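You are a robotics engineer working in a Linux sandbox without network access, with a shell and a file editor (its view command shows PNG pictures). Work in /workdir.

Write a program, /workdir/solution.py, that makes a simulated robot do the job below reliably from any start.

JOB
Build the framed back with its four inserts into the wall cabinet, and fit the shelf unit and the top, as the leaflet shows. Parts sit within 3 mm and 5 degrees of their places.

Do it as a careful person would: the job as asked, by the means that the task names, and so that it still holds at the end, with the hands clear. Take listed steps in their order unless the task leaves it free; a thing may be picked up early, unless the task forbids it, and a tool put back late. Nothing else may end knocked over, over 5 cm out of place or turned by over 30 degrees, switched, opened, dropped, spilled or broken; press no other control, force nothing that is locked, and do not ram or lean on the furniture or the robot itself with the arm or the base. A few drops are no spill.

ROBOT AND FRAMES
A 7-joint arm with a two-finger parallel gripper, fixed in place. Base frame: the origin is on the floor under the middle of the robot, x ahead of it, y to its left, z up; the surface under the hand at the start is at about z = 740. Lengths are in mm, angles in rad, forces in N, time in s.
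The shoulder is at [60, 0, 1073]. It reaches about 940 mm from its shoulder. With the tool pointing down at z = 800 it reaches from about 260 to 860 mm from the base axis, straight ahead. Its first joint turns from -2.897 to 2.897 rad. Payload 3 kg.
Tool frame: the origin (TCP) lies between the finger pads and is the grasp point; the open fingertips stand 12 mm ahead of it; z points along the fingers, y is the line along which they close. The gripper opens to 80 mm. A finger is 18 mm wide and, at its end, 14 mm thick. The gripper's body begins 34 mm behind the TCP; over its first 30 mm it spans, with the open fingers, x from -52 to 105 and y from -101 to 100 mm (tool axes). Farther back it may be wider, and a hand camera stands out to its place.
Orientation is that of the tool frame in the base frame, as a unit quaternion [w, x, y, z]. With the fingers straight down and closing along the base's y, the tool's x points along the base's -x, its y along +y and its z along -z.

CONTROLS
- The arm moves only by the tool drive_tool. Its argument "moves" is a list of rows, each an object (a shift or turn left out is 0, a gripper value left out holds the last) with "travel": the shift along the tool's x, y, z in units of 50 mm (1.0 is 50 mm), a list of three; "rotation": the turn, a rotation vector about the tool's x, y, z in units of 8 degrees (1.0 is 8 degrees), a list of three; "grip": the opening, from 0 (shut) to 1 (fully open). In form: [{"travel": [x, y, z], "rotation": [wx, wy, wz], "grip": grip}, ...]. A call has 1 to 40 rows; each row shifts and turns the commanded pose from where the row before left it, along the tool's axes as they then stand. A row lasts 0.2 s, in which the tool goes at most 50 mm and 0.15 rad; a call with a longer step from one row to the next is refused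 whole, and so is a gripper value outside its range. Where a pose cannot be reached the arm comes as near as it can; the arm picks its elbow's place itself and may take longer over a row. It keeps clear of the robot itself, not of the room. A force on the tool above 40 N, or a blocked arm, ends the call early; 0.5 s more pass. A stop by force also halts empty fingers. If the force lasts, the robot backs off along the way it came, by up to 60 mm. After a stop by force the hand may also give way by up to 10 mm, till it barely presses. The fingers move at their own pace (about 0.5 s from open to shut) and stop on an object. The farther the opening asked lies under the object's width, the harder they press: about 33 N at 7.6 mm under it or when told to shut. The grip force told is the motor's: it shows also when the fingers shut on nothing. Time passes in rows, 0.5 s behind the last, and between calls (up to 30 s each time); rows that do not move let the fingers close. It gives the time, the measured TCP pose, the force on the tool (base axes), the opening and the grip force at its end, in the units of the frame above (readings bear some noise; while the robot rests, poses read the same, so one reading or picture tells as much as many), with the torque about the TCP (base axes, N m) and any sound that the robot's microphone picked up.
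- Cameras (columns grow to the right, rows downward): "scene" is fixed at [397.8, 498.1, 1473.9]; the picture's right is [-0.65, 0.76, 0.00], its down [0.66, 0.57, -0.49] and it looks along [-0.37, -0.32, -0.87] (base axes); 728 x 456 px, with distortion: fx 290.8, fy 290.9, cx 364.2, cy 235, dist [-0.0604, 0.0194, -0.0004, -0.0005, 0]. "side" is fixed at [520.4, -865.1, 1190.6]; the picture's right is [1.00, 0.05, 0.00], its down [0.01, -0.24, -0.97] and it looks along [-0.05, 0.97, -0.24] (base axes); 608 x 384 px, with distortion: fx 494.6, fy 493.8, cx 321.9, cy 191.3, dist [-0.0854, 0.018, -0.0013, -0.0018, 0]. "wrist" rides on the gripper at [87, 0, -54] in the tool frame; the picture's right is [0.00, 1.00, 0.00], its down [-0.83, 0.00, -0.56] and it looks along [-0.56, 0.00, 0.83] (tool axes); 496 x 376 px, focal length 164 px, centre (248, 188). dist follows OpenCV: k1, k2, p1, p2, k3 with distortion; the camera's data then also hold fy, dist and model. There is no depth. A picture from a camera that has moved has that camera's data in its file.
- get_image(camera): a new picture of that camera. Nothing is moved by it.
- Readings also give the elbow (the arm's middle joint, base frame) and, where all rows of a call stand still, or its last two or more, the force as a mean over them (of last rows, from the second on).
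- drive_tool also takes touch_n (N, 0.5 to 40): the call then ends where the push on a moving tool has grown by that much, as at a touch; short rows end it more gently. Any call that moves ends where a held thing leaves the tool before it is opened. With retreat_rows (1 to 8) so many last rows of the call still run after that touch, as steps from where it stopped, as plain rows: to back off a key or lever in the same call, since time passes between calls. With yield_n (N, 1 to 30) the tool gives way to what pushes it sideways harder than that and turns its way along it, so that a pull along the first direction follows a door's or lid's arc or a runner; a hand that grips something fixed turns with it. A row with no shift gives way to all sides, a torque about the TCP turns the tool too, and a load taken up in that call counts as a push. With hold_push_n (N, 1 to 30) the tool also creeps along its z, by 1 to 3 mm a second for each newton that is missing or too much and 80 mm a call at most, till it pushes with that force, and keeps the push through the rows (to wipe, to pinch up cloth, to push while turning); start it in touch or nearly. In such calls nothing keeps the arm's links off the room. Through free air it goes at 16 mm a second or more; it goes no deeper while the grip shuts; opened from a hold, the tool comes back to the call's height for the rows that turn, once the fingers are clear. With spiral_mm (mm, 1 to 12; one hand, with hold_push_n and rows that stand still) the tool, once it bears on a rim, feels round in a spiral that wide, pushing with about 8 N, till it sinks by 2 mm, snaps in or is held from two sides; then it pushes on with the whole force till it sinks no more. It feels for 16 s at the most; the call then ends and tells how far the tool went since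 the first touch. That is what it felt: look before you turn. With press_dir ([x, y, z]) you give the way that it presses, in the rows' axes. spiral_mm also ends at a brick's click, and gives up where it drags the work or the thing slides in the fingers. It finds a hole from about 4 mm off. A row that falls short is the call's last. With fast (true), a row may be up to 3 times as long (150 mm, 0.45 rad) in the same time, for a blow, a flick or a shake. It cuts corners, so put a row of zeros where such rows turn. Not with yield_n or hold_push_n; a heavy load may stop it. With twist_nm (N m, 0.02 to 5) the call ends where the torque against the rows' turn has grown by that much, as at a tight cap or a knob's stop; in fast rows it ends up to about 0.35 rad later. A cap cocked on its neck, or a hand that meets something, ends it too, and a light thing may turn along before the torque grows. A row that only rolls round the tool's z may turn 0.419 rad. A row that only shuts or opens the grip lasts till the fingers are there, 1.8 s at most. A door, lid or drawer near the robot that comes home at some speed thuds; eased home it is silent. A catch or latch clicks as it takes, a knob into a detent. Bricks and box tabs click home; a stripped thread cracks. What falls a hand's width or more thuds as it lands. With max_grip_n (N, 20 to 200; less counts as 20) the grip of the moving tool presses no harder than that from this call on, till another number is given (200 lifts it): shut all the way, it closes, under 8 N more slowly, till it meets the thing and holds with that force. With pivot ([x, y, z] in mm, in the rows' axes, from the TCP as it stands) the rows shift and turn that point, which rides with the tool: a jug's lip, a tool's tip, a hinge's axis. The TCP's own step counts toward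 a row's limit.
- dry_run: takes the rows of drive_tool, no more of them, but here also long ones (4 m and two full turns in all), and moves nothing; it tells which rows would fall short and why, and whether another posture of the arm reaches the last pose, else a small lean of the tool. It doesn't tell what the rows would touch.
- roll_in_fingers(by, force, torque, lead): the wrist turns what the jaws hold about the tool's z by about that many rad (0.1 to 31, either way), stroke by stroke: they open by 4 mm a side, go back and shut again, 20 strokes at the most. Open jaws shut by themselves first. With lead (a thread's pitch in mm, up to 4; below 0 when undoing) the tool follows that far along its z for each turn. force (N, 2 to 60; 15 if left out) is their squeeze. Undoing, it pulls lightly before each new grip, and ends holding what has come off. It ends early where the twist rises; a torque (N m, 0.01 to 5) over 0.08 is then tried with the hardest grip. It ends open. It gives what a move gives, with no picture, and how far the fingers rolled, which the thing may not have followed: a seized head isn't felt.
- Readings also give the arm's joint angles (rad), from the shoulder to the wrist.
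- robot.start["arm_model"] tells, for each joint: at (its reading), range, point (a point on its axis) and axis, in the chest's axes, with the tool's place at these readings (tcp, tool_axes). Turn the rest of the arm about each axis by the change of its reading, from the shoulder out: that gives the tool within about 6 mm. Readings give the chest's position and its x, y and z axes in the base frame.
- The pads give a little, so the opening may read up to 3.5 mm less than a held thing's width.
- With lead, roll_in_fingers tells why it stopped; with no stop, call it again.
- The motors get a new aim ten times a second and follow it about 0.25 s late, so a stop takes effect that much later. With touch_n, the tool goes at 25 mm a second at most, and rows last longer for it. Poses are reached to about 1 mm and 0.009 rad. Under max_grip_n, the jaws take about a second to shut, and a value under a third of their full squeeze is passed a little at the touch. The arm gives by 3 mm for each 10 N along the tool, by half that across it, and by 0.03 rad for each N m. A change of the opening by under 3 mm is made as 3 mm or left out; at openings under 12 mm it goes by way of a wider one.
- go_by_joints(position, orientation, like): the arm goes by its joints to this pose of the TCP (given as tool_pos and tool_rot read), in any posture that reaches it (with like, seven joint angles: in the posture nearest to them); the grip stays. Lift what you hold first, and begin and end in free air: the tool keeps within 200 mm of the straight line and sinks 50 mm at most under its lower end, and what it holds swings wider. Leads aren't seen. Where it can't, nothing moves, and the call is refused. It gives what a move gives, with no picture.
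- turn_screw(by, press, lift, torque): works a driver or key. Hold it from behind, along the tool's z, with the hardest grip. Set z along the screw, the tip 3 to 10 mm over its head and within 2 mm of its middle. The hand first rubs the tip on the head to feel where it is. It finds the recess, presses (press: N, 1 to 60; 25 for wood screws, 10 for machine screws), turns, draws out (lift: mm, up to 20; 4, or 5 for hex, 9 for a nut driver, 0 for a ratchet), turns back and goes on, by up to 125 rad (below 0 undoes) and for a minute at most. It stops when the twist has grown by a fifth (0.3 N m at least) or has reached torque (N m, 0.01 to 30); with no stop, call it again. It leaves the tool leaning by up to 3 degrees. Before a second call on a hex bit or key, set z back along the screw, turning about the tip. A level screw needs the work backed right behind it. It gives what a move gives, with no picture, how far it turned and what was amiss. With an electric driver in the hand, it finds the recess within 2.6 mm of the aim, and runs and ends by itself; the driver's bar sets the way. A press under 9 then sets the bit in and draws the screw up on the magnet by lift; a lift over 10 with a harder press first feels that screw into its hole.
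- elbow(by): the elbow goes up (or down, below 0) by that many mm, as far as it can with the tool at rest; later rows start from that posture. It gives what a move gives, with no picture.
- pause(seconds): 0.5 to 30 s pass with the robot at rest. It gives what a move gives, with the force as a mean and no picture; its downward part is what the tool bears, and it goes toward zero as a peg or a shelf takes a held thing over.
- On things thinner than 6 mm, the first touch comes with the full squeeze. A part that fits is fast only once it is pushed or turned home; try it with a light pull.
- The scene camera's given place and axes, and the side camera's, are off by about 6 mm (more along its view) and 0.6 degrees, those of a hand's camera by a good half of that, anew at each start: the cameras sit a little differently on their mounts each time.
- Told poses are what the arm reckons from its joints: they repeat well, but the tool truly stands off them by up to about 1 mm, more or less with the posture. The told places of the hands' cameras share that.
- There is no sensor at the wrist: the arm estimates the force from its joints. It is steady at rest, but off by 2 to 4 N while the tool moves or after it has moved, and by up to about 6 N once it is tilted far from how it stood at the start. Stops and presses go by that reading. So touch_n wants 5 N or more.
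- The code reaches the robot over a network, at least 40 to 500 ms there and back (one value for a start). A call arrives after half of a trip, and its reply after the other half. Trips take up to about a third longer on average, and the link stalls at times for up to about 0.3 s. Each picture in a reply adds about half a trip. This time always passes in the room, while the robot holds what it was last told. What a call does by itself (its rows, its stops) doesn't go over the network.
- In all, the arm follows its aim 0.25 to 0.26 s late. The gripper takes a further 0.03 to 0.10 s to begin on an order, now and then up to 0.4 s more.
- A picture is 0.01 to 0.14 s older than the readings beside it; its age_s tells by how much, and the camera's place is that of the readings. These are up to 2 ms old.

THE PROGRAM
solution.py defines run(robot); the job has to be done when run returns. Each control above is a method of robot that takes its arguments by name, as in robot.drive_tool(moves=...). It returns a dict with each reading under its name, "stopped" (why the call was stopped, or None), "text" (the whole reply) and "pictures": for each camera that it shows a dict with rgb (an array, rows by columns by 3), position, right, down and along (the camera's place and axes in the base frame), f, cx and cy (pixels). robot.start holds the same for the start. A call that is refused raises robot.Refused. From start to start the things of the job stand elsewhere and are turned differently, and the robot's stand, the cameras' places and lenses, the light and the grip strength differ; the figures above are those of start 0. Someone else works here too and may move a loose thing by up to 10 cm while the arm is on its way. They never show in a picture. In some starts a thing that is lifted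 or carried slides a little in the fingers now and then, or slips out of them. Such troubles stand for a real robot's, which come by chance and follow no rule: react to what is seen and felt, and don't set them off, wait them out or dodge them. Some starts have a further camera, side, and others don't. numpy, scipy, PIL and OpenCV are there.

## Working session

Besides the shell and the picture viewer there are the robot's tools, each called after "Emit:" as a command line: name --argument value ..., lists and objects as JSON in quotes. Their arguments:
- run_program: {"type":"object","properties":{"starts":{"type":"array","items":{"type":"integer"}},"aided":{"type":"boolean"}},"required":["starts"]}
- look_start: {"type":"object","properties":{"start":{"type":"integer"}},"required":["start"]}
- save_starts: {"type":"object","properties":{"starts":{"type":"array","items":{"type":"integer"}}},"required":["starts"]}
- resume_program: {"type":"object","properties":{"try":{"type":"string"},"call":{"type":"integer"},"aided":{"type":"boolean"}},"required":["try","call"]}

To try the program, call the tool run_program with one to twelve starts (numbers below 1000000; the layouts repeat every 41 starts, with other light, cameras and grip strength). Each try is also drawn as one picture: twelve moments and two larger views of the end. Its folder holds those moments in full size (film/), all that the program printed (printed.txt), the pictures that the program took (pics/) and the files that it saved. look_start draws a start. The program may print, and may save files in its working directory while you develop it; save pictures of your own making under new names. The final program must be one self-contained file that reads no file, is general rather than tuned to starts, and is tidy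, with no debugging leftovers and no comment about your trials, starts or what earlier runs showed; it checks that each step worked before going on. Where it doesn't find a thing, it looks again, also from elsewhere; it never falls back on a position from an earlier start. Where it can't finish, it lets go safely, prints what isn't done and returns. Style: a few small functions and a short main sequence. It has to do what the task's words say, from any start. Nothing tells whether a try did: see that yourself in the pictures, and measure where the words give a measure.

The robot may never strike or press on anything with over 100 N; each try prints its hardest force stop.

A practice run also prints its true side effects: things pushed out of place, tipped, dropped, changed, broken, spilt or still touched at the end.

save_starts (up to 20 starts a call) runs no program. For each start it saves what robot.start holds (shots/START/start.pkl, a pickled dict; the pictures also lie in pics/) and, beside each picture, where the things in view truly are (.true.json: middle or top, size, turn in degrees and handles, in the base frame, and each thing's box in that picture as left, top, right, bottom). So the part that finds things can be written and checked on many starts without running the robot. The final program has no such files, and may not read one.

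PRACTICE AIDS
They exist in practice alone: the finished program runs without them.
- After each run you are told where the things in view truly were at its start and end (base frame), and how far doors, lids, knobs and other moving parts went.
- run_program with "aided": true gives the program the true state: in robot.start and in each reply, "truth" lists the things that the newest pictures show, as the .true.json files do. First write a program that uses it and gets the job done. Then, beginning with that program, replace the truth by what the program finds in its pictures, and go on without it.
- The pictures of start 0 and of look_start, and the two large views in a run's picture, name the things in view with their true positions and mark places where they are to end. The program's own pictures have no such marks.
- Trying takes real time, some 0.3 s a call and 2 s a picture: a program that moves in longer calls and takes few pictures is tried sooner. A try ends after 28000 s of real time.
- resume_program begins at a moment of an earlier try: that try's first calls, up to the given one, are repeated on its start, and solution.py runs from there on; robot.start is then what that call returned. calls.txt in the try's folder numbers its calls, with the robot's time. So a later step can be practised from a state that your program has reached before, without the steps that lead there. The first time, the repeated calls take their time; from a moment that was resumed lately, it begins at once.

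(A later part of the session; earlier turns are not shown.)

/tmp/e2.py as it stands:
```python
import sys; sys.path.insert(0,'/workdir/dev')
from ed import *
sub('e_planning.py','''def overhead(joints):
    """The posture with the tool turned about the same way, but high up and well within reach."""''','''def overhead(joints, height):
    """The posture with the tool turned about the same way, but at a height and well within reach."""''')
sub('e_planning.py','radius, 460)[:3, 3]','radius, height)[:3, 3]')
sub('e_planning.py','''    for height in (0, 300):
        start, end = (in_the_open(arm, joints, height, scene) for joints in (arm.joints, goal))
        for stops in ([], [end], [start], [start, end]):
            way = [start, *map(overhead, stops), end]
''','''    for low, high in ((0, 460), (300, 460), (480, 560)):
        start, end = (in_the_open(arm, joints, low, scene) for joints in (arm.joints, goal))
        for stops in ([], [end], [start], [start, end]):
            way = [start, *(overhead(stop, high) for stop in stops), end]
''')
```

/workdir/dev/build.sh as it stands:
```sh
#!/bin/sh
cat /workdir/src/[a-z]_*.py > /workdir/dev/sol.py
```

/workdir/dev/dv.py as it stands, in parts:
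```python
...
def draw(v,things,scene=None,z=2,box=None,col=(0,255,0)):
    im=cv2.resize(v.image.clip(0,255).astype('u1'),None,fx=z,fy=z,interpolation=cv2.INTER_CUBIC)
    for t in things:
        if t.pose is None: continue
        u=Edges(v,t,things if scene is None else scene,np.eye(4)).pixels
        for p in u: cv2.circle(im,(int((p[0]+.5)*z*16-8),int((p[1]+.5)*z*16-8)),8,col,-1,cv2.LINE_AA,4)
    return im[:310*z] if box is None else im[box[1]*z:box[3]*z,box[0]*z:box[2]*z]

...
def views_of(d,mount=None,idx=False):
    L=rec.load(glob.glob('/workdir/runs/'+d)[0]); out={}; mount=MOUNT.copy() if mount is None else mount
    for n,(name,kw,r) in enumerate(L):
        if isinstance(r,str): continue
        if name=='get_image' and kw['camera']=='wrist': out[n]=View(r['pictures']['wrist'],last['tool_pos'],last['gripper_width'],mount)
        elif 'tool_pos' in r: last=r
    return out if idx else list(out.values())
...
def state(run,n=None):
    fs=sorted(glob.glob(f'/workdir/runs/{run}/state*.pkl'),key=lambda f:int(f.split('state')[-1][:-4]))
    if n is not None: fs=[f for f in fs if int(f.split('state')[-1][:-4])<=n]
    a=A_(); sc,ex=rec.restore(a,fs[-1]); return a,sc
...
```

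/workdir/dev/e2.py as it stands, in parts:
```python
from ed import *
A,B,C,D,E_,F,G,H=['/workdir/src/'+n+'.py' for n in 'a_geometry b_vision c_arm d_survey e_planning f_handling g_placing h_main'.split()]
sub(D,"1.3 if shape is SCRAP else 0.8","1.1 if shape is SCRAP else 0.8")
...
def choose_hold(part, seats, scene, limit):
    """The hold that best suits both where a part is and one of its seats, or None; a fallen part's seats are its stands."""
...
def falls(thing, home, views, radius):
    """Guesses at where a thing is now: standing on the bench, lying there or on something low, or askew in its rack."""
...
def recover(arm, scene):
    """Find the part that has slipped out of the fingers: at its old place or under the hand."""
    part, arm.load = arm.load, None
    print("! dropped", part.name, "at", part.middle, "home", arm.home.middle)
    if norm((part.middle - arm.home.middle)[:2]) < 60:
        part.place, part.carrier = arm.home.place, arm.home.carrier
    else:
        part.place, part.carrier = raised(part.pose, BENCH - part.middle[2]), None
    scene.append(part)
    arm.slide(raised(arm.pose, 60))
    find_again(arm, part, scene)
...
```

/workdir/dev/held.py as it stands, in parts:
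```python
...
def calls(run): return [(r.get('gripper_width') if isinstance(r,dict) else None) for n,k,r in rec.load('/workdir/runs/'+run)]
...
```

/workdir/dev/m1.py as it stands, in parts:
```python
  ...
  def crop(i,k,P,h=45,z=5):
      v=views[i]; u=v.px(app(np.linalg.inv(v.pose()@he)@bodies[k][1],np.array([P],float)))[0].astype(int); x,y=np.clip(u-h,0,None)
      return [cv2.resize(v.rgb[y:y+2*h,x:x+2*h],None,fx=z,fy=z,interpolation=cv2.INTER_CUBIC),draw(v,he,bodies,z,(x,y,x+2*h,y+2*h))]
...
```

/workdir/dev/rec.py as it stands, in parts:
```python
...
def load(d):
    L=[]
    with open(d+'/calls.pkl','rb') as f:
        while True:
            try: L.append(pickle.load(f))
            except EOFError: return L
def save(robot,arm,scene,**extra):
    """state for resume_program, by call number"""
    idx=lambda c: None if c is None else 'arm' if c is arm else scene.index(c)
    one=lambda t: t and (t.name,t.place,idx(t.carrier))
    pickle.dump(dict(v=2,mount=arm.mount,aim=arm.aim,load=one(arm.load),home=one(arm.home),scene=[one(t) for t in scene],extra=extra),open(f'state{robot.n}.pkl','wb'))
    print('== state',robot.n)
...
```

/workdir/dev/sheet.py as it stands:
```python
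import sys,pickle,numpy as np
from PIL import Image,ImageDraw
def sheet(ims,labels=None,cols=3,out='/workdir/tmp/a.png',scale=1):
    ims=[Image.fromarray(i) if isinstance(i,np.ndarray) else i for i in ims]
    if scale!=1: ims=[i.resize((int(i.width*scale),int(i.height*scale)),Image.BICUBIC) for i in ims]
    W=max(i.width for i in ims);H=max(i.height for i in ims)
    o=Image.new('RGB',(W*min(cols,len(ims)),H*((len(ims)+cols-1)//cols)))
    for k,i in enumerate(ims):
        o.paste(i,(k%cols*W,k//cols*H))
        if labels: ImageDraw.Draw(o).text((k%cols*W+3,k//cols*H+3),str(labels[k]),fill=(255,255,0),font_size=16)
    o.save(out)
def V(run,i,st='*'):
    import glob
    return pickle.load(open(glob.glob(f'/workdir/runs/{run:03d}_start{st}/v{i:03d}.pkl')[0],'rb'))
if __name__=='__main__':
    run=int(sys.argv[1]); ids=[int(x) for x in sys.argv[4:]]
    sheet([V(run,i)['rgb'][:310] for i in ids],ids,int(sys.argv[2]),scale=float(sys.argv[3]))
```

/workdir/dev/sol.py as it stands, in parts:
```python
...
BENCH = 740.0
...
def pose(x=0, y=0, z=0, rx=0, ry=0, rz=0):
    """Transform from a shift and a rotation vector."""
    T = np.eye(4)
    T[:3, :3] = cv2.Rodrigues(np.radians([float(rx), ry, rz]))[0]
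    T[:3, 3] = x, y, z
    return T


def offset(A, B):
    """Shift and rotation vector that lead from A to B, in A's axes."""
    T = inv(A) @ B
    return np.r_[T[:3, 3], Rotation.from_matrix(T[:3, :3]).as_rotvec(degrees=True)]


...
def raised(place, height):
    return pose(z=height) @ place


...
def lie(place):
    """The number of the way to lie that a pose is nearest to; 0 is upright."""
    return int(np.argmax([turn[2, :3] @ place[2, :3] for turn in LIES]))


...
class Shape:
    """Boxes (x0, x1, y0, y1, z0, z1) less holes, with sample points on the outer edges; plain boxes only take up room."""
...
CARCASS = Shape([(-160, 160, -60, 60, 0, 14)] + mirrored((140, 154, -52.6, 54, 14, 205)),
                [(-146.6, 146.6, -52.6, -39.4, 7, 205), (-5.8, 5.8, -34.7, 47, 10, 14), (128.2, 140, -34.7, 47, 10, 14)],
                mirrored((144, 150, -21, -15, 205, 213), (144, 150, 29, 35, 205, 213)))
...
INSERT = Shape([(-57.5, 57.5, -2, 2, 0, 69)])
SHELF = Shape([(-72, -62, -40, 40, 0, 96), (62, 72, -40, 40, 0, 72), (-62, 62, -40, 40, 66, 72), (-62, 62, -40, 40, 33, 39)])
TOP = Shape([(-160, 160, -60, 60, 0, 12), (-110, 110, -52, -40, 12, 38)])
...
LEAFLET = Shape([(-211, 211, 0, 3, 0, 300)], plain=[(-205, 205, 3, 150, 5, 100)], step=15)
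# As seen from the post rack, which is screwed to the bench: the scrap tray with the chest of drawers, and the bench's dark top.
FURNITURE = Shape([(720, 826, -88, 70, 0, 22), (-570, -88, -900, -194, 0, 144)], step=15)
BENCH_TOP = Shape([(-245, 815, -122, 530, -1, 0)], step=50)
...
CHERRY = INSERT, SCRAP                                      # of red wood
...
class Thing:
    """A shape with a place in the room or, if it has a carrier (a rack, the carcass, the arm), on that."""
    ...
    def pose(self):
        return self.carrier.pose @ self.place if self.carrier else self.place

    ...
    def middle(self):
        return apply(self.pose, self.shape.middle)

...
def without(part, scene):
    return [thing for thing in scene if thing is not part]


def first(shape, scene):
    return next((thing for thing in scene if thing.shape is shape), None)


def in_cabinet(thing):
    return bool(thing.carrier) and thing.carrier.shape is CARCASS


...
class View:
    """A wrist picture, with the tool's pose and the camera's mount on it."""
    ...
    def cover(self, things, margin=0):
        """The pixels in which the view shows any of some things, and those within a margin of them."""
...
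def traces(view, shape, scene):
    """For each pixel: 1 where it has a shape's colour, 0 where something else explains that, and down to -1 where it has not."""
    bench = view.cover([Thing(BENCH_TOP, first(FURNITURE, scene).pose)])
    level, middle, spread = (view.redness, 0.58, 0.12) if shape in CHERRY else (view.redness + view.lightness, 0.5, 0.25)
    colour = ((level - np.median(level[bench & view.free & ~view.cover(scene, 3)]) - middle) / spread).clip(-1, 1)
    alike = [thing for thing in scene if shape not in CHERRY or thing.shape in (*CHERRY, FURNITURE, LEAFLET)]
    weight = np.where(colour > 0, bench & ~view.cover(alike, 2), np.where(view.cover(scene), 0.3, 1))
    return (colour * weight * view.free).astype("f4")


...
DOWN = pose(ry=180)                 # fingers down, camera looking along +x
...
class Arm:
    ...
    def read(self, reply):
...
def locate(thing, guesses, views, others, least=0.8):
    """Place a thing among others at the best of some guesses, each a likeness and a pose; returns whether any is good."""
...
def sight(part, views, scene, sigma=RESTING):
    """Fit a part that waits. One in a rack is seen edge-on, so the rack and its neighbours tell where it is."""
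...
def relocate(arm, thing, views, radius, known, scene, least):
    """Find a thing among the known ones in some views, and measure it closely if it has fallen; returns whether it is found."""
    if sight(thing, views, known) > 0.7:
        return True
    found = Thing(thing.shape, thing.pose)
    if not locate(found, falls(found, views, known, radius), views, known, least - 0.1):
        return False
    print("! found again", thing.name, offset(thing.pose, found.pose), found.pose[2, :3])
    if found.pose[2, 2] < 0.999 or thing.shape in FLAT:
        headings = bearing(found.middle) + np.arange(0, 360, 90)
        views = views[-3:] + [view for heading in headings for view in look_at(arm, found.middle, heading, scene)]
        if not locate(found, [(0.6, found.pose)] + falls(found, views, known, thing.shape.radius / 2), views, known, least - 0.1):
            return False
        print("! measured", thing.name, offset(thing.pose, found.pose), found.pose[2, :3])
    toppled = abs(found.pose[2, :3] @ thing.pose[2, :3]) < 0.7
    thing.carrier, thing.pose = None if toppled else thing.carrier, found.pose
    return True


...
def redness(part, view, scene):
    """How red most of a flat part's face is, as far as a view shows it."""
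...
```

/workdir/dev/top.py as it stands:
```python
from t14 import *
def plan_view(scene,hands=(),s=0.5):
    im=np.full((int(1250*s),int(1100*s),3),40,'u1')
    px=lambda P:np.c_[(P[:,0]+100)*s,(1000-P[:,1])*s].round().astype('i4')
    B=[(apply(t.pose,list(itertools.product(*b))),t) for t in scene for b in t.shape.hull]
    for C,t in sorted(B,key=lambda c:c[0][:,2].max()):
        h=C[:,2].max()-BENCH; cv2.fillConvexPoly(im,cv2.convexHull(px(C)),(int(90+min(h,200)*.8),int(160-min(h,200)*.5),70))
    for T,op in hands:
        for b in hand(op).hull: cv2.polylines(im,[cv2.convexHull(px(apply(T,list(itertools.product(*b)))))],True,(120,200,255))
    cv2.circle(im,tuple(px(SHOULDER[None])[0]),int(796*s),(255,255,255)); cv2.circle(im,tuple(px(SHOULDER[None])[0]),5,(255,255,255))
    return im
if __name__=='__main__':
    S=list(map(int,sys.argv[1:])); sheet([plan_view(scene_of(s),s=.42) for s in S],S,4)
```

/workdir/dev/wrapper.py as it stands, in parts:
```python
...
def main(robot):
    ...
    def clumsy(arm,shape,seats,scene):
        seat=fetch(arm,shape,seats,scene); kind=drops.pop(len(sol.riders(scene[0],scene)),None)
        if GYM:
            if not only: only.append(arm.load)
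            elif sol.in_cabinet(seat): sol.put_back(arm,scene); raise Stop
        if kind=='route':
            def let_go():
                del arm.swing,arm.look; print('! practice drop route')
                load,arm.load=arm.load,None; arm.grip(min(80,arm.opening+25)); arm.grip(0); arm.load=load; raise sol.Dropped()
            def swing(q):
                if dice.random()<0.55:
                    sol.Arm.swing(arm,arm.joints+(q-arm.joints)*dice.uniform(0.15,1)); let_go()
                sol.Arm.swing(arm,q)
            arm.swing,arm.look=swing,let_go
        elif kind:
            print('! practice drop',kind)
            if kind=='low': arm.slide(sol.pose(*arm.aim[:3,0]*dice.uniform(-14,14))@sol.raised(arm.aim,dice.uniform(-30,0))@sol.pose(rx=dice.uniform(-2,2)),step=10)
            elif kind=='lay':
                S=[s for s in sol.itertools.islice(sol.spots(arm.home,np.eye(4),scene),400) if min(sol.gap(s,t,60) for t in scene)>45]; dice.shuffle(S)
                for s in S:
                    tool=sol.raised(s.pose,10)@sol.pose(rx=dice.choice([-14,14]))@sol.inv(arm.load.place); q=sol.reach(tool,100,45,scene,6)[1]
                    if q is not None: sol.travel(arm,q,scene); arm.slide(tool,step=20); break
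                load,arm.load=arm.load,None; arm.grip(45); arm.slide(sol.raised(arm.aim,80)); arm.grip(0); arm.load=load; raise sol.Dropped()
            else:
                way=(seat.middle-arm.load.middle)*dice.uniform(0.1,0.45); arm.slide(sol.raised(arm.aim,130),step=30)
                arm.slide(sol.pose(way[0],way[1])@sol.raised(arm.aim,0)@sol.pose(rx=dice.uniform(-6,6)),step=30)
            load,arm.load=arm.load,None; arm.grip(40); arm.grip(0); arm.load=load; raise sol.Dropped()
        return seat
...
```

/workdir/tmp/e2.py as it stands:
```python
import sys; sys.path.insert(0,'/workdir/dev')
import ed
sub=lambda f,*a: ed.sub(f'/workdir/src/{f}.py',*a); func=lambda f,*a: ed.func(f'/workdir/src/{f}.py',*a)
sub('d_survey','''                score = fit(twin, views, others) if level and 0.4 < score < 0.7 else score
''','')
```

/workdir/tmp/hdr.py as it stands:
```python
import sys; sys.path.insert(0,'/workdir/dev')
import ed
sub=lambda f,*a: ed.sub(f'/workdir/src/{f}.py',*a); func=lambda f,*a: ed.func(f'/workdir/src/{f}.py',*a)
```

```bash
cd /workdir && cat dev/rec.py | head -70; cat dev/t111.py; cat dev/rp.py
```

```text
"""Dev wrapper: records every call and reply."""
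import os; os.environ['OMP_NUM_THREADS']='1'
import sys,pickle,time,traceback,numpy as np
np.set_printoptions(suppress=True,precision=2,linewidth=170)
class Rec:
    def __init__(s,robot):
        s.robot=robot; s.start=robot.start; s.Refused=robot.Refused; s.f=open('calls.pkl','wb'); s.n=0; s.t0=time.time(); s.wait=0
        pickle.dump(('start',{},dict(robot.start)),s.f)
    def __getattr__(s,name):
        def call(**kw):
            t=time.time(); s.n+=1
            try: r=getattr(s.robot,name)(**kw)
            except s.Refused as e:
                pickle.dump((name,kw,str(e)),s.f); print(f'  #{s.n} {name} REFUSED',e); raise
            s.wait+=time.time()-t
            pickle.dump((name,kw,dict(r)),s.f); s.f.flush()
            if name not in('get_image','pause'):
                print(f"""  #{s.n} {name[:5]} t={r.get('clock')} p={r.get('tool_pos')} F={r.get("wrist_force")} T={r.get("torque")} w={r.get('gripper_width')} {(r.get('stopped') or '')[:60]}""")
            elif name=='get_image': print(f'  #{s.n} picture')
            return r
        return call
def wrap(fn,robot):
    out=sys.stdout; sys.stdout=open('log.txt','w',buffering=1); r=Rec(robot)
    try: fn(r)
    except Exception: traceback.print_exc(file=sys.stdout); print(traceback.format_exc()[-300:],file=out)
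    print('real %.0f s, waiting %.0f s, %d calls'%(time.time()-r.t0,r.wait,r.n))
    sys.stdout=out
    print(''.join(l for l in open('log.txt') if l.startswith(('!','real','Not done')))[-600:])
def load(d):
    L=[]
    with open(d+'/calls.pkl','rb') as f:
        while True:
            try: L.append(pickle.load(f))
            except EOFError: return L
def save(robot,arm,scene,**extra):
    """state for resume_program, by call number"""
    idx=lambda c: None if c is None else 'arm' if c is arm else scene.index(c)
    one=lambda t: t and (t.name,t.place,idx(t.carrier))
    pickle.dump(dict(v=2,mount=arm.mount,aim=arm.aim,load=one(arm.load),home=one(arm.home),scene=[one(t) for t in scene],extra=extra),open(f'state{robot.n}.pkl','wb'))
    print('== state',robot.n)
def restore(arm,path):
    import sol
    SH={v:k for k,v in sol.NAMES.items()}
    S=pickle.load(open(path,'rb')); arm.mount[:]=S['mount']; arm.aim=S['aim']
    if 'v' not in S:
        scene=[sol.Thing(SH[n],T) for n,T,d in S['scene']]
        for t,(n,T,d) in zip(scene,S['scene']):
            if d.get('seat') is not None: t.carrier,t.place=scene[0],d['seat']
            elif t.shape in sol.FLAT:
                t.carrier=[r for r in scene if r.shape is (sol.INSERT_RACK if t.shape is sol.INSERT else sol.POST_RACK)][0]; t.pose=T
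                t.place=min((p for s,p in sol.CONTENTS[t.carrier.shape]),key=lambda p:np.linalg.norm((p-t.place)[:3,3]))
        return scene,S['extra']
    scene=[sol.Thing(SH[n],T) for n,T,c in S['scene']]
    car=lambda c: None if c is None else arm if c=='arm' else scene[c]
    for t,(n,T,c) in zip(scene,S['scene']): t.carrier=car(c)
    arm.load,arm.home=[x and sol.Thing(SH[x[0]],x[1],car(x[2])) for x in (S['load'],S['home'])]
    return scene,S['extra']
"""t111.py RUN 'call numbers' cols scale [x0 x1 y0 y1]: crops of wrist pictures"""
from dv import *
run=sys.argv[1]; ids=eval(sys.argv[2]); cols=int(sys.argv[3]); z=float(sys.argv[4]); b=list(map(int,sys.argv[5:9])) or [0,496,0,330]
L=rec.load('/workdir/runs/'+run)
ims=[]
for i in ids:
    im=cv2.resize(np.ascontiguousarray(L[i][2]['pictures']['wrist']['rgb'][b[2]:b[3],b[0]:b[1],::-1]),None,fx=z,fy=z,interpolation=cv2.INTER_CUBIC); cv2.putText(im,str(i),(4,18),0,0.6,(0,255,255),2); ims.append(im)
while len(ims)%cols: ims.append(0*ims[0])
cv2.imwrite('/workdir/tmp/a.png',np.vstack([np.hstack(ims[i:i+cols]) for i in range(0,len(ims),cols)]))
"""Replay a run's recorded replies from a saved state up to a call number; returns arm, scene."""
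from top import *
sol.shift=shift
class End(BaseException): pass
class Fake:
    class Refused(Exception): pass
    def __init__(s,run,n0,n1):
        s.L=rec.load('/workdir/runs/'+run); s.n=n0; s.n1=n1
        s.start=next(r for _,_,r in s.L[n0::-1] if not isinstance(r,str) and 'tool_pos' in r)
    def __getattr__(s,name):
        def call(**kw):
            if s.n>=s.n1 or s.n+1>=len(s.L): raise End
            s.n+=1; nm,_,r=s.L[s.n]
            if nm!=name: print('replay diverges at',s.n,nm,name); raise End
            if isinstance(r,str): raise s.Refused(r)
            return r
        return call
def replay(run,n1,drop=None,quiet=True):
    fs=sorted(int(f.split('state')[-1][:-4]) for f in glob.glob(f'/workdir/runs/{run}/state*.pkl'))
    n0=max(n for n in fs[:-1] if n<n1); r=Fake(run,n0,n1); arm=Arm(r); scene=rec.restore(arm,f'/workdir/runs/{run}/state{n0}.pkl')[0]
    fetch0=sol.fetch; todo=[drop] if drop else []
    def clumsy(arm,shape,seats,scene):
        seat=fetch0(arm,shape,seats,scene)
        if todo:
            todo.pop(); load,arm.load=arm.load,None
            for _ in range(3+(drop=='swing')): arm.read(r.drive_tool())
            arm.aim=arm.pose; arm.load=load; raise Dropped()
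        return seat
    sol.fetch=clumsy
    with contextlib.redirect_stdout(io.StringIO() if quiet else sys.stdout):
        try: build(arm,FRAME+FILLING,scene)
        except End: pass
        except Trouble as t: print('trouble',t,file=sys.stderr); arm.tb=t.__traceback__
    sol.fetch=fetch0
    return arm,scene
def frame_of(tb,name):
    while tb:
        if tb.tb_frame.f_code.co_name==name: f=tb.tb_frame.f_locals
        tb=tb.tb_next
    return f
def keep(arm,scene,name,**extra):
    class R: n=0
    cwd=os.getcwd(); os.chdir('/workdir/tmp'); rec.save(R,arm,scene,joints=arm.joints,pose=arm.pose,opening=arm.opening,**extra); os.rename('state0.pkl',name+'.pkl'); os.chdir(cwd)
def back(name):
    a=A_(); sc,ex=rec.restore(a,f'/workdir/tmp/{name}.pkl'); a.__dict__.update(ex); return a,sc
def gym_replay(run,step,n1=10**6,quiet=True):
    """Replay one practice drop of a gym run; returns arm, scene (arm.tb = traceback of a Trouble)."""
    L=open(f'/workdir/runs/{run}/log.txt').read().split('\n'); i=next(i for i,l in enumerate(L) if l.startswith(f'STEP {step} '))
    n0=int(L[i-1].split()[-1]); name=L[i].split(None,2)[2]; kind=next((l.split()[-1] for l in L[i:] if 'practice drop' in l),None)
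    r=Fake(run,n0,n1); arm=Arm(r); scene=rec.restore(arm,f'/workdir/runs/{run}/state{n0}.pkl')[0]; only=[]; f0,c0=sol.fetch,sol.choose_part
    def clumsy(arm,shape,seats,scene):
        seat=f0(arm,shape,seats,scene)
        if not only:
            only.append(arm.load); load,arm.load=arm.load,None
            for _ in range(3+(kind=='swing')): arm.read(r.drive_tool())
            arm.aim=arm.pose; arm.load=load; raise Dropped()
        if in_cabinet(seat): raise End
        return seat
    sol.fetch=clumsy; sol.choose_part=lambda sh,se,sc:(only[0],choose_hold(only[0],se,without(only[0],sc),15)) if only else c0(sh,se,sc)
    shape,places=next(s for s in FRAME+FILLING if NAMES[s[0]].startswith(name))
    with contextlib.redirect_stdout(io.StringIO() if quiet else sys.stdout):
        try: install(arm,shape,open_seats(shape,places,scene),scene)
        except End as t: arm.tb=t.__traceback__
        except Trouble as t: print('trouble',t,file=sys.stderr); arm.tb=t.__traceback__
    sol.fetch,sol.choose_part=f0,c0; arm.part=only[0] if only else None
    return arm,scene
```

```bash
cd /workdir && sed -n '884,892p;922,930p' runs/046_start468/log.txt | cut -c1-170; cd dev; python3 - <<'E'
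import rec
L=rec.load('/workdir/runs/046_start468')
for n in (611,645,646):
    name,kw,r=L[n]; print(n,{k:v for k,v in kw.items() if k!='moves'},len(kw['moves']),r['stopped'])
E
python3 t111.py 046_start468 "[n for n in range(590,660) if rec.load('/workdir/runs/046_start468')[n][0]=='get_image'][:1]" 1 1 >/dev/null 2>&1 & sleep 0; kill %1 2>/dev/null; grep "picture" ../runs/046_start468/log.txt | awk '{n=substr($1,2)+0; if(n>585&&n<665) printf n" "}'
```

```text
  #607 drive t=946.0 p=[642.1, 114.2, 1060.1] F=[-1.3, -0.4, -1.4] T=[0.02, 0.02, 0.05] w=0.0 
   travel 37 2 [0, 80]
  #608 go_by t=947.7 p=[641.6, 115.4, 948.3] F=[-1.8, 0.3, -0.9] T=[0.05, -0.03, 0.13] w=0.0 
  #609 drive t=951.4 p=[641.6, 114.6, 869.3] F=[-1.3, -0.2, -1.1] T=[-0.01, 0.01, 0.18] w=0.0 
  #610 drive t=954.2 p=[641.8, 114.5, 812.2] F=[0.4, 0.5, -0.7] T=[-0.11, 0.29, 0.2] w=0.0 
  #611 drive t=956.8 p=[659.9, 122.4, 804.9] F=[-0.2, 0.6, 2.4] T=[0.04, 0.19, 0.05] w=9.9 stopped in row 10: the force on the tool passed its limit at
  #612 drive t=958.4 p=[659.2, 121.8, 882.4] F=[-0.5, 0.0, -1.5] T=[0.1, 0.17, 0.06] w=0.0 
   travel 30 2 [60, 0]
  #613 drive t=959.6 p=[658.3, 120.3, 939.6] F=[-1.1, 0.9, -1.7] T=[-0.18, 0.14, 0.01] w=0.0 
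  #641 drive t=1016.3 p=[638.9, 117.8, 1059.6] F=[-1.3, 0.2, -1.0] T=[-0.02, -0.05, 0.21] w=0.0 
   travel 34 2 [0, 40]
  #642 go_by t=1017.7 p=[631.4, 125.3, 914.1] F=[-1.7, -0.9, -0.6] T=[0.13, 0.04, 0.16] w=0.0 
  #643 drive t=1019.8 p=[631.4, 125.0, 874.1] F=[-0.3, 0.3, -1.3] T=[0.05, 0.27, 0.18] w=0.0 
  #644 drive t=1022.7 p=[630.9, 125.7, 817.3] F=[-0.3, -0.5, 0.1] T=[0.0, 0.13, 0.32] w=0.0 
  #645 drive t=1026.7 p=[646.4, 118.2, 795.0] F=[0.0, -0.2, 0.6] T=[-0.02, 0.24, 0.23] w=0.0 stopped in row 18: the force on the tool passed its limit at
  #646 drive t=1027.6 p=[646.3, 118.7, 795.0] F=[0.4, 1.5, 2.3] T=[-0.16, 0.12, 0.23] w=0.0 stopped in row 2: the force on the tool passed its limit at 
   travel 40 2 [120, 0]
  #647 drive t=1029.4 p=[645.2, 117.4, 914.8] F=[-0.3, -0.7, -1.8] T=[0.14, 0.01, 0.15] w=0.0 
611 {'hold_push_n': 8, 'press_dir': [np.float64(1.2246467991473532e-16), np.float64(-0.0), np.float64(1.0)]} 23 stopped in row 10: the force on the tool passed its limit at 121 N (the readings are from after the stop); the commanded pose is now the measured one
645 {'hold_push_n': 8, 'press_dir': [np.float64(9.754899819673848e-17), np.float64(-0.3090169943749474), np.float64(0.9510565162951535)]} 23 stopped in row 18: the force on the tool passed its limit at 40 N (the readings are from after the stop); the commanded pose is now the measured one
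646 {} 5 stopped in row 2: the force on the tool passed its limit at 40 N (the readings are from after the stop); the commanded pose is now the measured one
590 598 602 606 618 622 626 632 636 640 652 656 660 
```

```bash
cd /workdir && sed -i 's/load,arm.load=arm.load,None; arm.grip(40); arm.grip(0)/load,arm.load=arm.load,None; arm.grip(min(80,max(40,arm.opening+25))); arm.grip(0)/' dev/wrapper.py
for s in 454 455 458 460 463 464 465 467 468 469 470; do echo -n "$s: "; grep -E "^STEP|^! practice|^! dropped|^! rake|^! stood|^Not done|^! put" runs/046_start$s/log.txt | awk '/^STEP/{if($3=="insert")printf " |%s",$2; next} /practice/{printf " %s",$4; p=1; next} /dropped/{if(!p)printf " REAL"; p=0; next} /rake/{printf " rake(%s)",substr($NF,1,1); next} /stood/{printf " stood%s",$NF; next} /put/{printf " putback";next} /Not done/{printf " FAIL"}'; echo; done
grep -l "^! rake.*True" runs/0[34]*/log.txt | while read f; do echo "$f $(grep '^! rake' $f | awk '{printf $3 substr($NF,1,1)" "}') fail=$(grep -c 'Not done' $f)"; done
python3 - <<'E'
from PIL import Image
import glob
ims=[]
for s in (454,458,460,463,464,468):
    fs=sorted(glob.glob(f'/workdir/runs/046_start{s}/film/*')); 
    if s==454: print(fs)
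E
```

```text
454:  |4 route |5 route stood2 FAIL
455:  |4 route |5 low |9 low FAIL
458:  |4 route FAIL
460:  |4 low |5 low |9 low |10 route FAIL
463:  |4 low |5 route FAIL
464:  |4 route FAIL
465:  |4 low |5 route stood2 rake(F) |9 low FAIL
467:  |4 low |5 route |9 route stood3 stood0 stood2 stood0 |10 low
468:  |4 low |5 low |9 rake(T) rake(T) rake(F) route FAIL
469:  |4 route |5 low |9 route stood3 stood2 stood0 stood0 REAL |10 route FAIL
470:  |4 route |5 route rake(T) |9 low FAIL
runs/039_start357/log.txt insertT insertT insertT  fail=1
runs/041_start406/log.txt bottomT  fail=1
runs/042_start420/log.txt insertT  fail=1
runs/042_start422/log.txt bottomT  fail=1
runs/045_start447/log.txt bottomT  fail=0
runs/045_start456/log.txt bottomT  fail=0
runs/046_start468/log.txt insertT insertT insertF  fail=1
runs/046_start470/log.txt insertT  fail=1
['/workdir/runs/046_start454/film/00_0s.png', '/workdir/runs/046_start454/film/01_58s.png', '/workdir/runs/046_start454/film/02_83s.png', '/workdir/runs/046_start454/film/03_123s.png', '/workdir/runs/046_start454/film/04_175s.png', '/workdir/runs/046_start454/film/05_228s.png', '/workdir/runs/046_start454/film/06_326s.png', '/workdir/runs/046_start454/film/07_406s.png', '/workdir/runs/046_start454/film/08_564s.png', '/workdir/runs/046_start454/film/09_787s.png', '/workdir/runs/046_start454/film/10_876s.png', '/workdir/runs/046_start454/film/11_1009s.png']
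```

```bash
cd /workdir && python3 - <<'E'
from PIL import Image, ImageDraw
import glob
W=Image.new('RGB',(1560,900))
for k,s in enumerate((454,458,460,463,464,468)):
    im=Image.open(f'/workdir/runs/046_start{s}/film.png').convert('RGB')
    if k==0: print(im.size, [Image.open(f).size for f in sorted(glob.glob(f'/workdir/runs/046_start{s}/film/*'))[-2:]])
im=Image.open('/workdir/runs/046_start458/film.png'); im.crop((0,im.size[1]*0.5,im.size[0],im.size[1])).save('tmp/a.png')
E
for s in 454 458 460 463 464 468; do echo == $s; grep -E "^! (dropped|found|measured|stood)" runs/046_start$s/log.txt | tail -4 | sed 's/  */ /g'; done
```

```text
(1280, 1000) [(640, 400), (640, 400)]
== 454
! found again insert [ 6.85 -142.06 18.22 49.85 93.56 93.57] [0. 1. 0.]
! measured insert [ 6.7 -143.65 14.75 49.62 93.81 93.81] [0. 1. 0.]
! found again shelf unit [ 38.94 -30.18 1.09 -0.01 0.04 -0.56] [0. 0. 1.]
! stood up insert 2
== 458
! dropped insert at [ 391.79 417.65 1034.24] home [623.43 168.42 777.08]
== 460
! measured insert [ 10.8 -29. 14.37 7.55 123.68 123.61] [-0. 1. -0.]
! found again insert [-0.14 -0.87 2.67 -7.83 0.81 -0.04] [-0.01 -0.14 0.99]
! measured insert [ 0.11 -1.3 0.57 -7.71 0.1 0.18] [-0. -0.13 0.99]
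! dropped insert at [532.93 147.51 982.38] home [502.85 139.89 755.49]
== 463
! dropped insert at [595.72 195.63 844.07] home [588. 204.22 777.09]
! found again insert [ -1.03 4.12 20.01 107.93 0.19 0.11] [ 0. 0.95 -0.31]
! measured insert [ -0.98 4.27 18.89 107.4 0.1 0.04] [ 0. 0.95 -0.3 ]
! dropped insert at [ 480.78 214.04 1044.87] home [517.53 133.27 777.02]
== 464
! dropped insert at [ 511.55 387.8 1034.59] home [800.19 204.67 777.2 ]
== 468
! dropped insert at [ 571.57 168.16 1004.75] home [620.71 95.24 776.98]
! found again insert [-57.48 3.56 60.24 3.62 91.46 1.51] [ 0.06 1. -0.02]
! measured insert [-57.62 3.46 60.16 3.1 91.46 1.92] [ 0.06 1. -0.01]
! found again insert [130.3 -8.6 40.78 78.27 -35.4 -37.99] [-0. 1. 0.]
```

View /workdir/tmp/a.png

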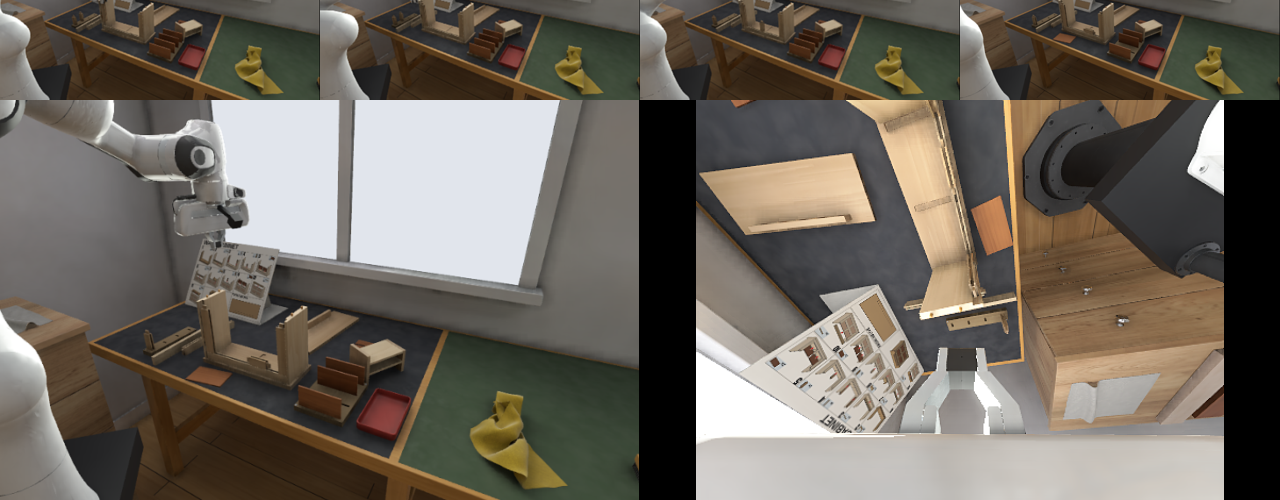

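```bash
cd /workdir && cat > dev/ends.py <<'E'
import sys
from PIL import Image, ImageDraw
runs=sys.argv[1:]; W=Image.new('RGB',(1500,330*((len(runs)+2)//3)))
for k,r in enumerate(runs):
    im=Image.open(f'/workdir/runs/{r}/film.png').convert('RGB').crop((80,780,460,1000)).resize((500,330),Image.LANCZOS); ImageDraw.Draw(im).text((5,5),r,fill='yellow'); W.paste(im,(500*(k%3),330*(k//3)))
W.save('/workdir/tmp/a.png')
E
python3 dev/ends.py 046_start{454,460,463,464,468,469}
```

```text
(no output)
```

View /workdir/tmp/a.png

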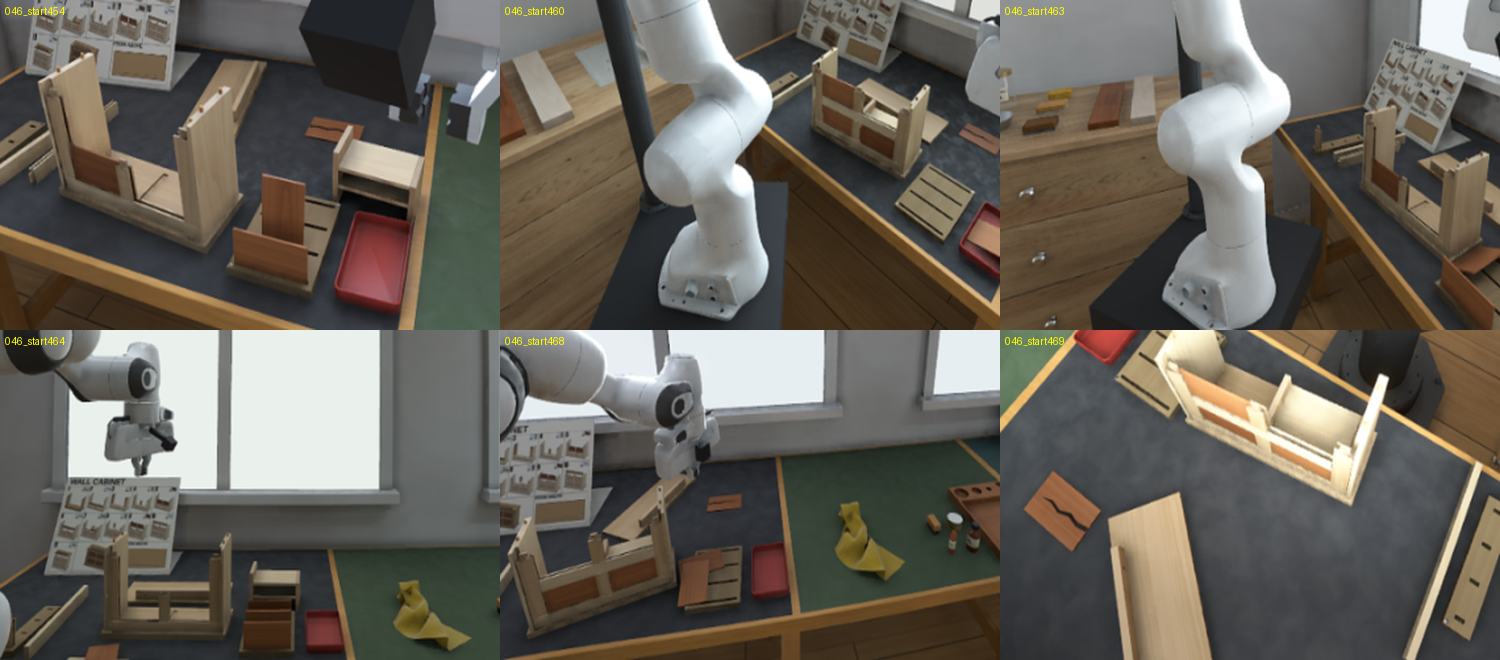

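```bash
cd /workdir/dev && cat > t128.py <<'E'
from dv import *
for run in sorted(glob.glob('/workdir/runs/04[56]_*'))[::2]:
    run=run.split('/')[-1]; a,sc=state(run,80)
    L=[]; f=open(f'/workdir/runs/{run}/calls.pkl','rb')
    for _ in range(60): L.append(pickle.load(f))
    vs=[]
    for name,kw,r in L:
        if isinstance(r,str): continue
        if name=='get_image': vs.append(View(r['pictures']['wrist'],last['tool_pos'],last['gripper_width'],a.mount))
        elif 'tool_pos' in r: last=r
    F=first(FURNITURE,sc); tray=Thing(Shape([(735,811,-72,55,0,10)],step=50),F.pose); ins=[t for t in sc if t.shape is INSERT]
    T,I=[],[]
    for v in vs[:9]:
        bench=v.cover([Thing(BENCH_TOP,F.pose)]); m=np.median(v.redness[bench&v.free&~v.cover(sc,3)])
        T+=list(v.redness[v.cover([tray])&v.free&~v.cover(without(F,sc),2)]-m)
        I+=list(v.redness[(cv2.erode(v.cover(ins).astype('u1'),np.ones((3,3)))>0)&v.free&~v.cover([t for t in sc if t.shape in (CARCASS,SHELF,TOP)],2)]-m)
    print(run,len(T),len(I),'tray',np.percentile(T or [0],[5,25,50,95]),'insert',np.percentile(I or [0],[10,50,90,98]))
E
python3 t128.py
```

```text
045_start447 8704 10082 tray [1.67 1.83 1.9  2.01] insert [0.67 0.83 1.02 1.17]
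045_start452 8496 5253 tray [1.58 1.73 1.82 1.95] insert [0.7  0.85 1.04 1.16]
045_start456 9065 6090 tray [1.56 1.72 1.81 1.97] insert [0.66 0.87 1.02 1.14]
045_start459 10120 6936 tray [1.78 2.   2.12 2.23] insert [0.69 0.95 1.22 1.43]
045_start466 9597 9286 tray [1.49 1.65 1.77 2.07] insert [0.68 0.93 1.1  1.38]
045_start519 9167 8139 tray [1.52 1.68 1.79 1.99] insert [0.7  0.94 1.12 1.21]
046_start454 9429 8675 tray [1.58 1.76 1.88 2.07] insert [0.67 0.91 1.19 1.36]
046_start458 8748 7445 tray [1.65 1.82 1.9  2.07] insert [0.65 0.91 1.1  1.21]
046_start462 7703 5647 tray [1.67 1.89 1.98 2.14] insert [0.68 0.87 1.08 1.25]
046_start464 8645 7645 tray [1.56 1.67 1.77 2.05] insert [0.7  0.96 1.08 1.16]
046_start467 9345 10792 tray [1.62 1.85 1.99 2.14] insert [0.64 0.85 1.02 1.08]
046_start469 10147 7564 tray [1.67 1.91 2.03 2.14] insert [0.68 0.88 1.05 1.17]
```

```bash
cd /workdir && (cat tmp/hdr.py; cat <<'E'
sub('b_vision','''    colour = ((level - np.median(level[bench & view.free & ~view.cover(scene, 3)]) - middle) / spread).clip(-1, 1)
    alike = [thing for thing in scene if shape not in CHERRY or thing.shape in (*CHERRY, FURNITURE, LEAFLET)]
''','''    level = level - np.median(level[bench & view.free & ~view.cover(scene, 3)])
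    colour = (np.minimum(level - middle, 1.35 - level if shape in CHERRY else 1) / spread).clip(-1, 1)     # the tray is redder
    alike = [thing for thing in scene if shape not in CHERRY or thing.shape in (*CHERRY, LEAFLET)]
''')
sub('a_geometry','''FURNITURE = Shape([(720, 826, -88, 70, 0, 22), (-570, -88, -900, -194, 0, 144)], step=15)''',
'''FURNITURE = Shape([(722, 727, -86, 68, 0, 22), (819, 824, -86, 68, 0, 22), (727, 819, -86, -81, 0, 22), (727, 819, 63, 68, 0, 22),
                   (727, 819, -81, 63, 0, 2), (-570, -88, -900, -194, 0, 144)], step=15)''')
sub('f_handling','''    if sight(thing, views, known) > 0.7:''','''    if thing.middle[2] > BENCH + 1 and sight(thing, views, known) > 0.7:''')
sub('g_placing','''raised(part.pose, BENCH - part.middle[2]), None''','''raised(part.pose, BENCH - part.middle[2]), None       # sunk, as a mere guess''')
E
) > tmp/e2.py; python3 tmp/e2.py; dev/build.sh; cd dev; cat > t129.py <<'E'
"""t129.py RUN...: redo the last find_again of a run offline (after the last drop)"""
from rp import *
import re
def last_search(run):
    log=open(f'/workdir/runs/{run}/log.txt').read().split('\n')
    i=max(k for k,l in enumerate(log) if l.startswith('! dropped'))
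    ids=[int(l.split()[0][1:]) for l in log[i:] if l.endswith('picture')]
    at,home=[np.array(x.split(),float) for x in re.findall(r'\[(.*?)\]',log[i])]
    return ids,at,home
if __name__=='__main__':
  ims=[]
  for run in sys.argv[1:]:
    ids,at,home=last_search(run); a,sc=state(run); vs=views_of(run,a.mount,True)
    loose=[t for t in sc if t.shape is INSERT and not in_cabinet(t)]
    part=loose[-1]; known=without(part,sc); print(run,ids,at,[(t.middle.round(),lie(t.pose)) for t in loose])
    for n,r,least in ((3,220,1.05),(6,350,.95)):
        views=[vs[i] for i in ids[:n]]; found=Thing(INSERT,pose(*at[:2],BENCH)); out=io.StringIO()
        with contextlib.redirect_stdout(out): ok=locate(found,falls(found,views,known,r),views,known,least)
        print(*sorted((l for l in out.getvalue().split('\n') if 'insert' in l),key=lambda l:-float(l.split()[3]))[:3],sep='\n')
        if ok:
            h=choose_hold(found,[],known,15) or choose_hold(found,[],known,28); print('FOUND',n,found.middle,lie(found.pose),h and (h.cost,offset(DOWN,h.grasp),h.seat.middle,lie(h.seat.pose))); break
    for v in views[:3]: ims.append(draw(v,([found] if ok else [])+loose[:-1]+[first(FURNITURE,sc)],known,1)[:300])
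  cv2.imwrite('/workdir/tmp/a.png',np.vstack([np.hstack(ims[i:i+3]) for i in range(0,len(ims),3)])[...,::-1])
E
python3 t129.py 045_start560 046_start460 046_start463 046_start464
```

```text
045_start560 [372, 376, 380, 386, 390, 394, 400, 404, 408] [657.88 274.86 950.55] [(array([623., 239., 779.]), 0), (array([588., 204., 779.]), 0), (array([658., 274., 779.]), 0)]
    insert 4 0.63 1.41 [782. 166. 766.] [-0.02  1.    0.02]
    insert 4 0.63 1.41 [782. 166. 766.] [-0.02  1.    0.02]
    insert 4 0.63 1.41 [782. 166. 766.] [-0.02  1.    0.02]
FOUND 3 [781.91 165.89 766.11] 4 None
046_start460 [815, 819, 823, 829, 833, 837, 843, 847, 851] [532.93 147.51 982.38] [(array([501., 130., 752.]), 4)]
    insert 4 0.67 1.57 [642.  34. 757.] [ 0.18  0.98 -0.01]
FOUND 3 [641.59  33.75 757.04] 4 (np.float64(-2.5875), array([-12.5 ,  13.74, -34.5 ,  85.58,  32.85,  32.85]), array([516.99, 132.48, 799.34]), 3)
046_start463 [371, 375, 379, 385, 389, 393, 399, 403, 407] [ 480.78  214.04 1044.87] [(array([482.,  98., 777.]), 0), (array([609., 224., 752.]), 4), (array([481., 218., 740.]), 0)]
    insert 4 0.39 0.66 [514. 217. 756.] [-0.03  0.97 -0.23]
    insert 4 0.39 0.64 [514. 217. 755.] [-0.04  0.98 -0.21]
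    insert 4 0.4 -0.14 [516. 210. 758.] [ 0.42  0.85 -0.32]
    insert 4 0.38 0.55 [515. 217. 755.] [-0.06  0.99 -0.11]
    insert 4 0.39 0.52 [512. 217. 765.] [ 0.07  0.94 -0.33]
    insert 4 0.39 0.49 [519. 212. 763.] [0.   0.99 0.16]
046_start464 [270, 274, 278, 284, 288, 292] [ 511.55  387.8  1034.59] [(array([765., 169., 777.]), 0), (array([730., 134., 777.]), 0), (array([694.,  99., 777.]), 0), (array([509., 384., 740.]), 0)]
    insert 4 0.63 0.72 [402. 352. 744.] [-0.  1.  0.]
    insert 4 0.53 0.58 [404. 353. 763.] [0. 1. 0.]
    insert 4 0.62 0.12 [403. 352. 755.] [ 0.  1. -0.]
    insert 4 0.62 0.75 [402. 352. 745.] [-0.  1.  0.]
    insert 4 0.09 0.72 [702. 123. 756.] [ 0.  1. -0.]
    insert 4 0.08 0.66 [698. 128. 764.] [0. 1. 0.]
```

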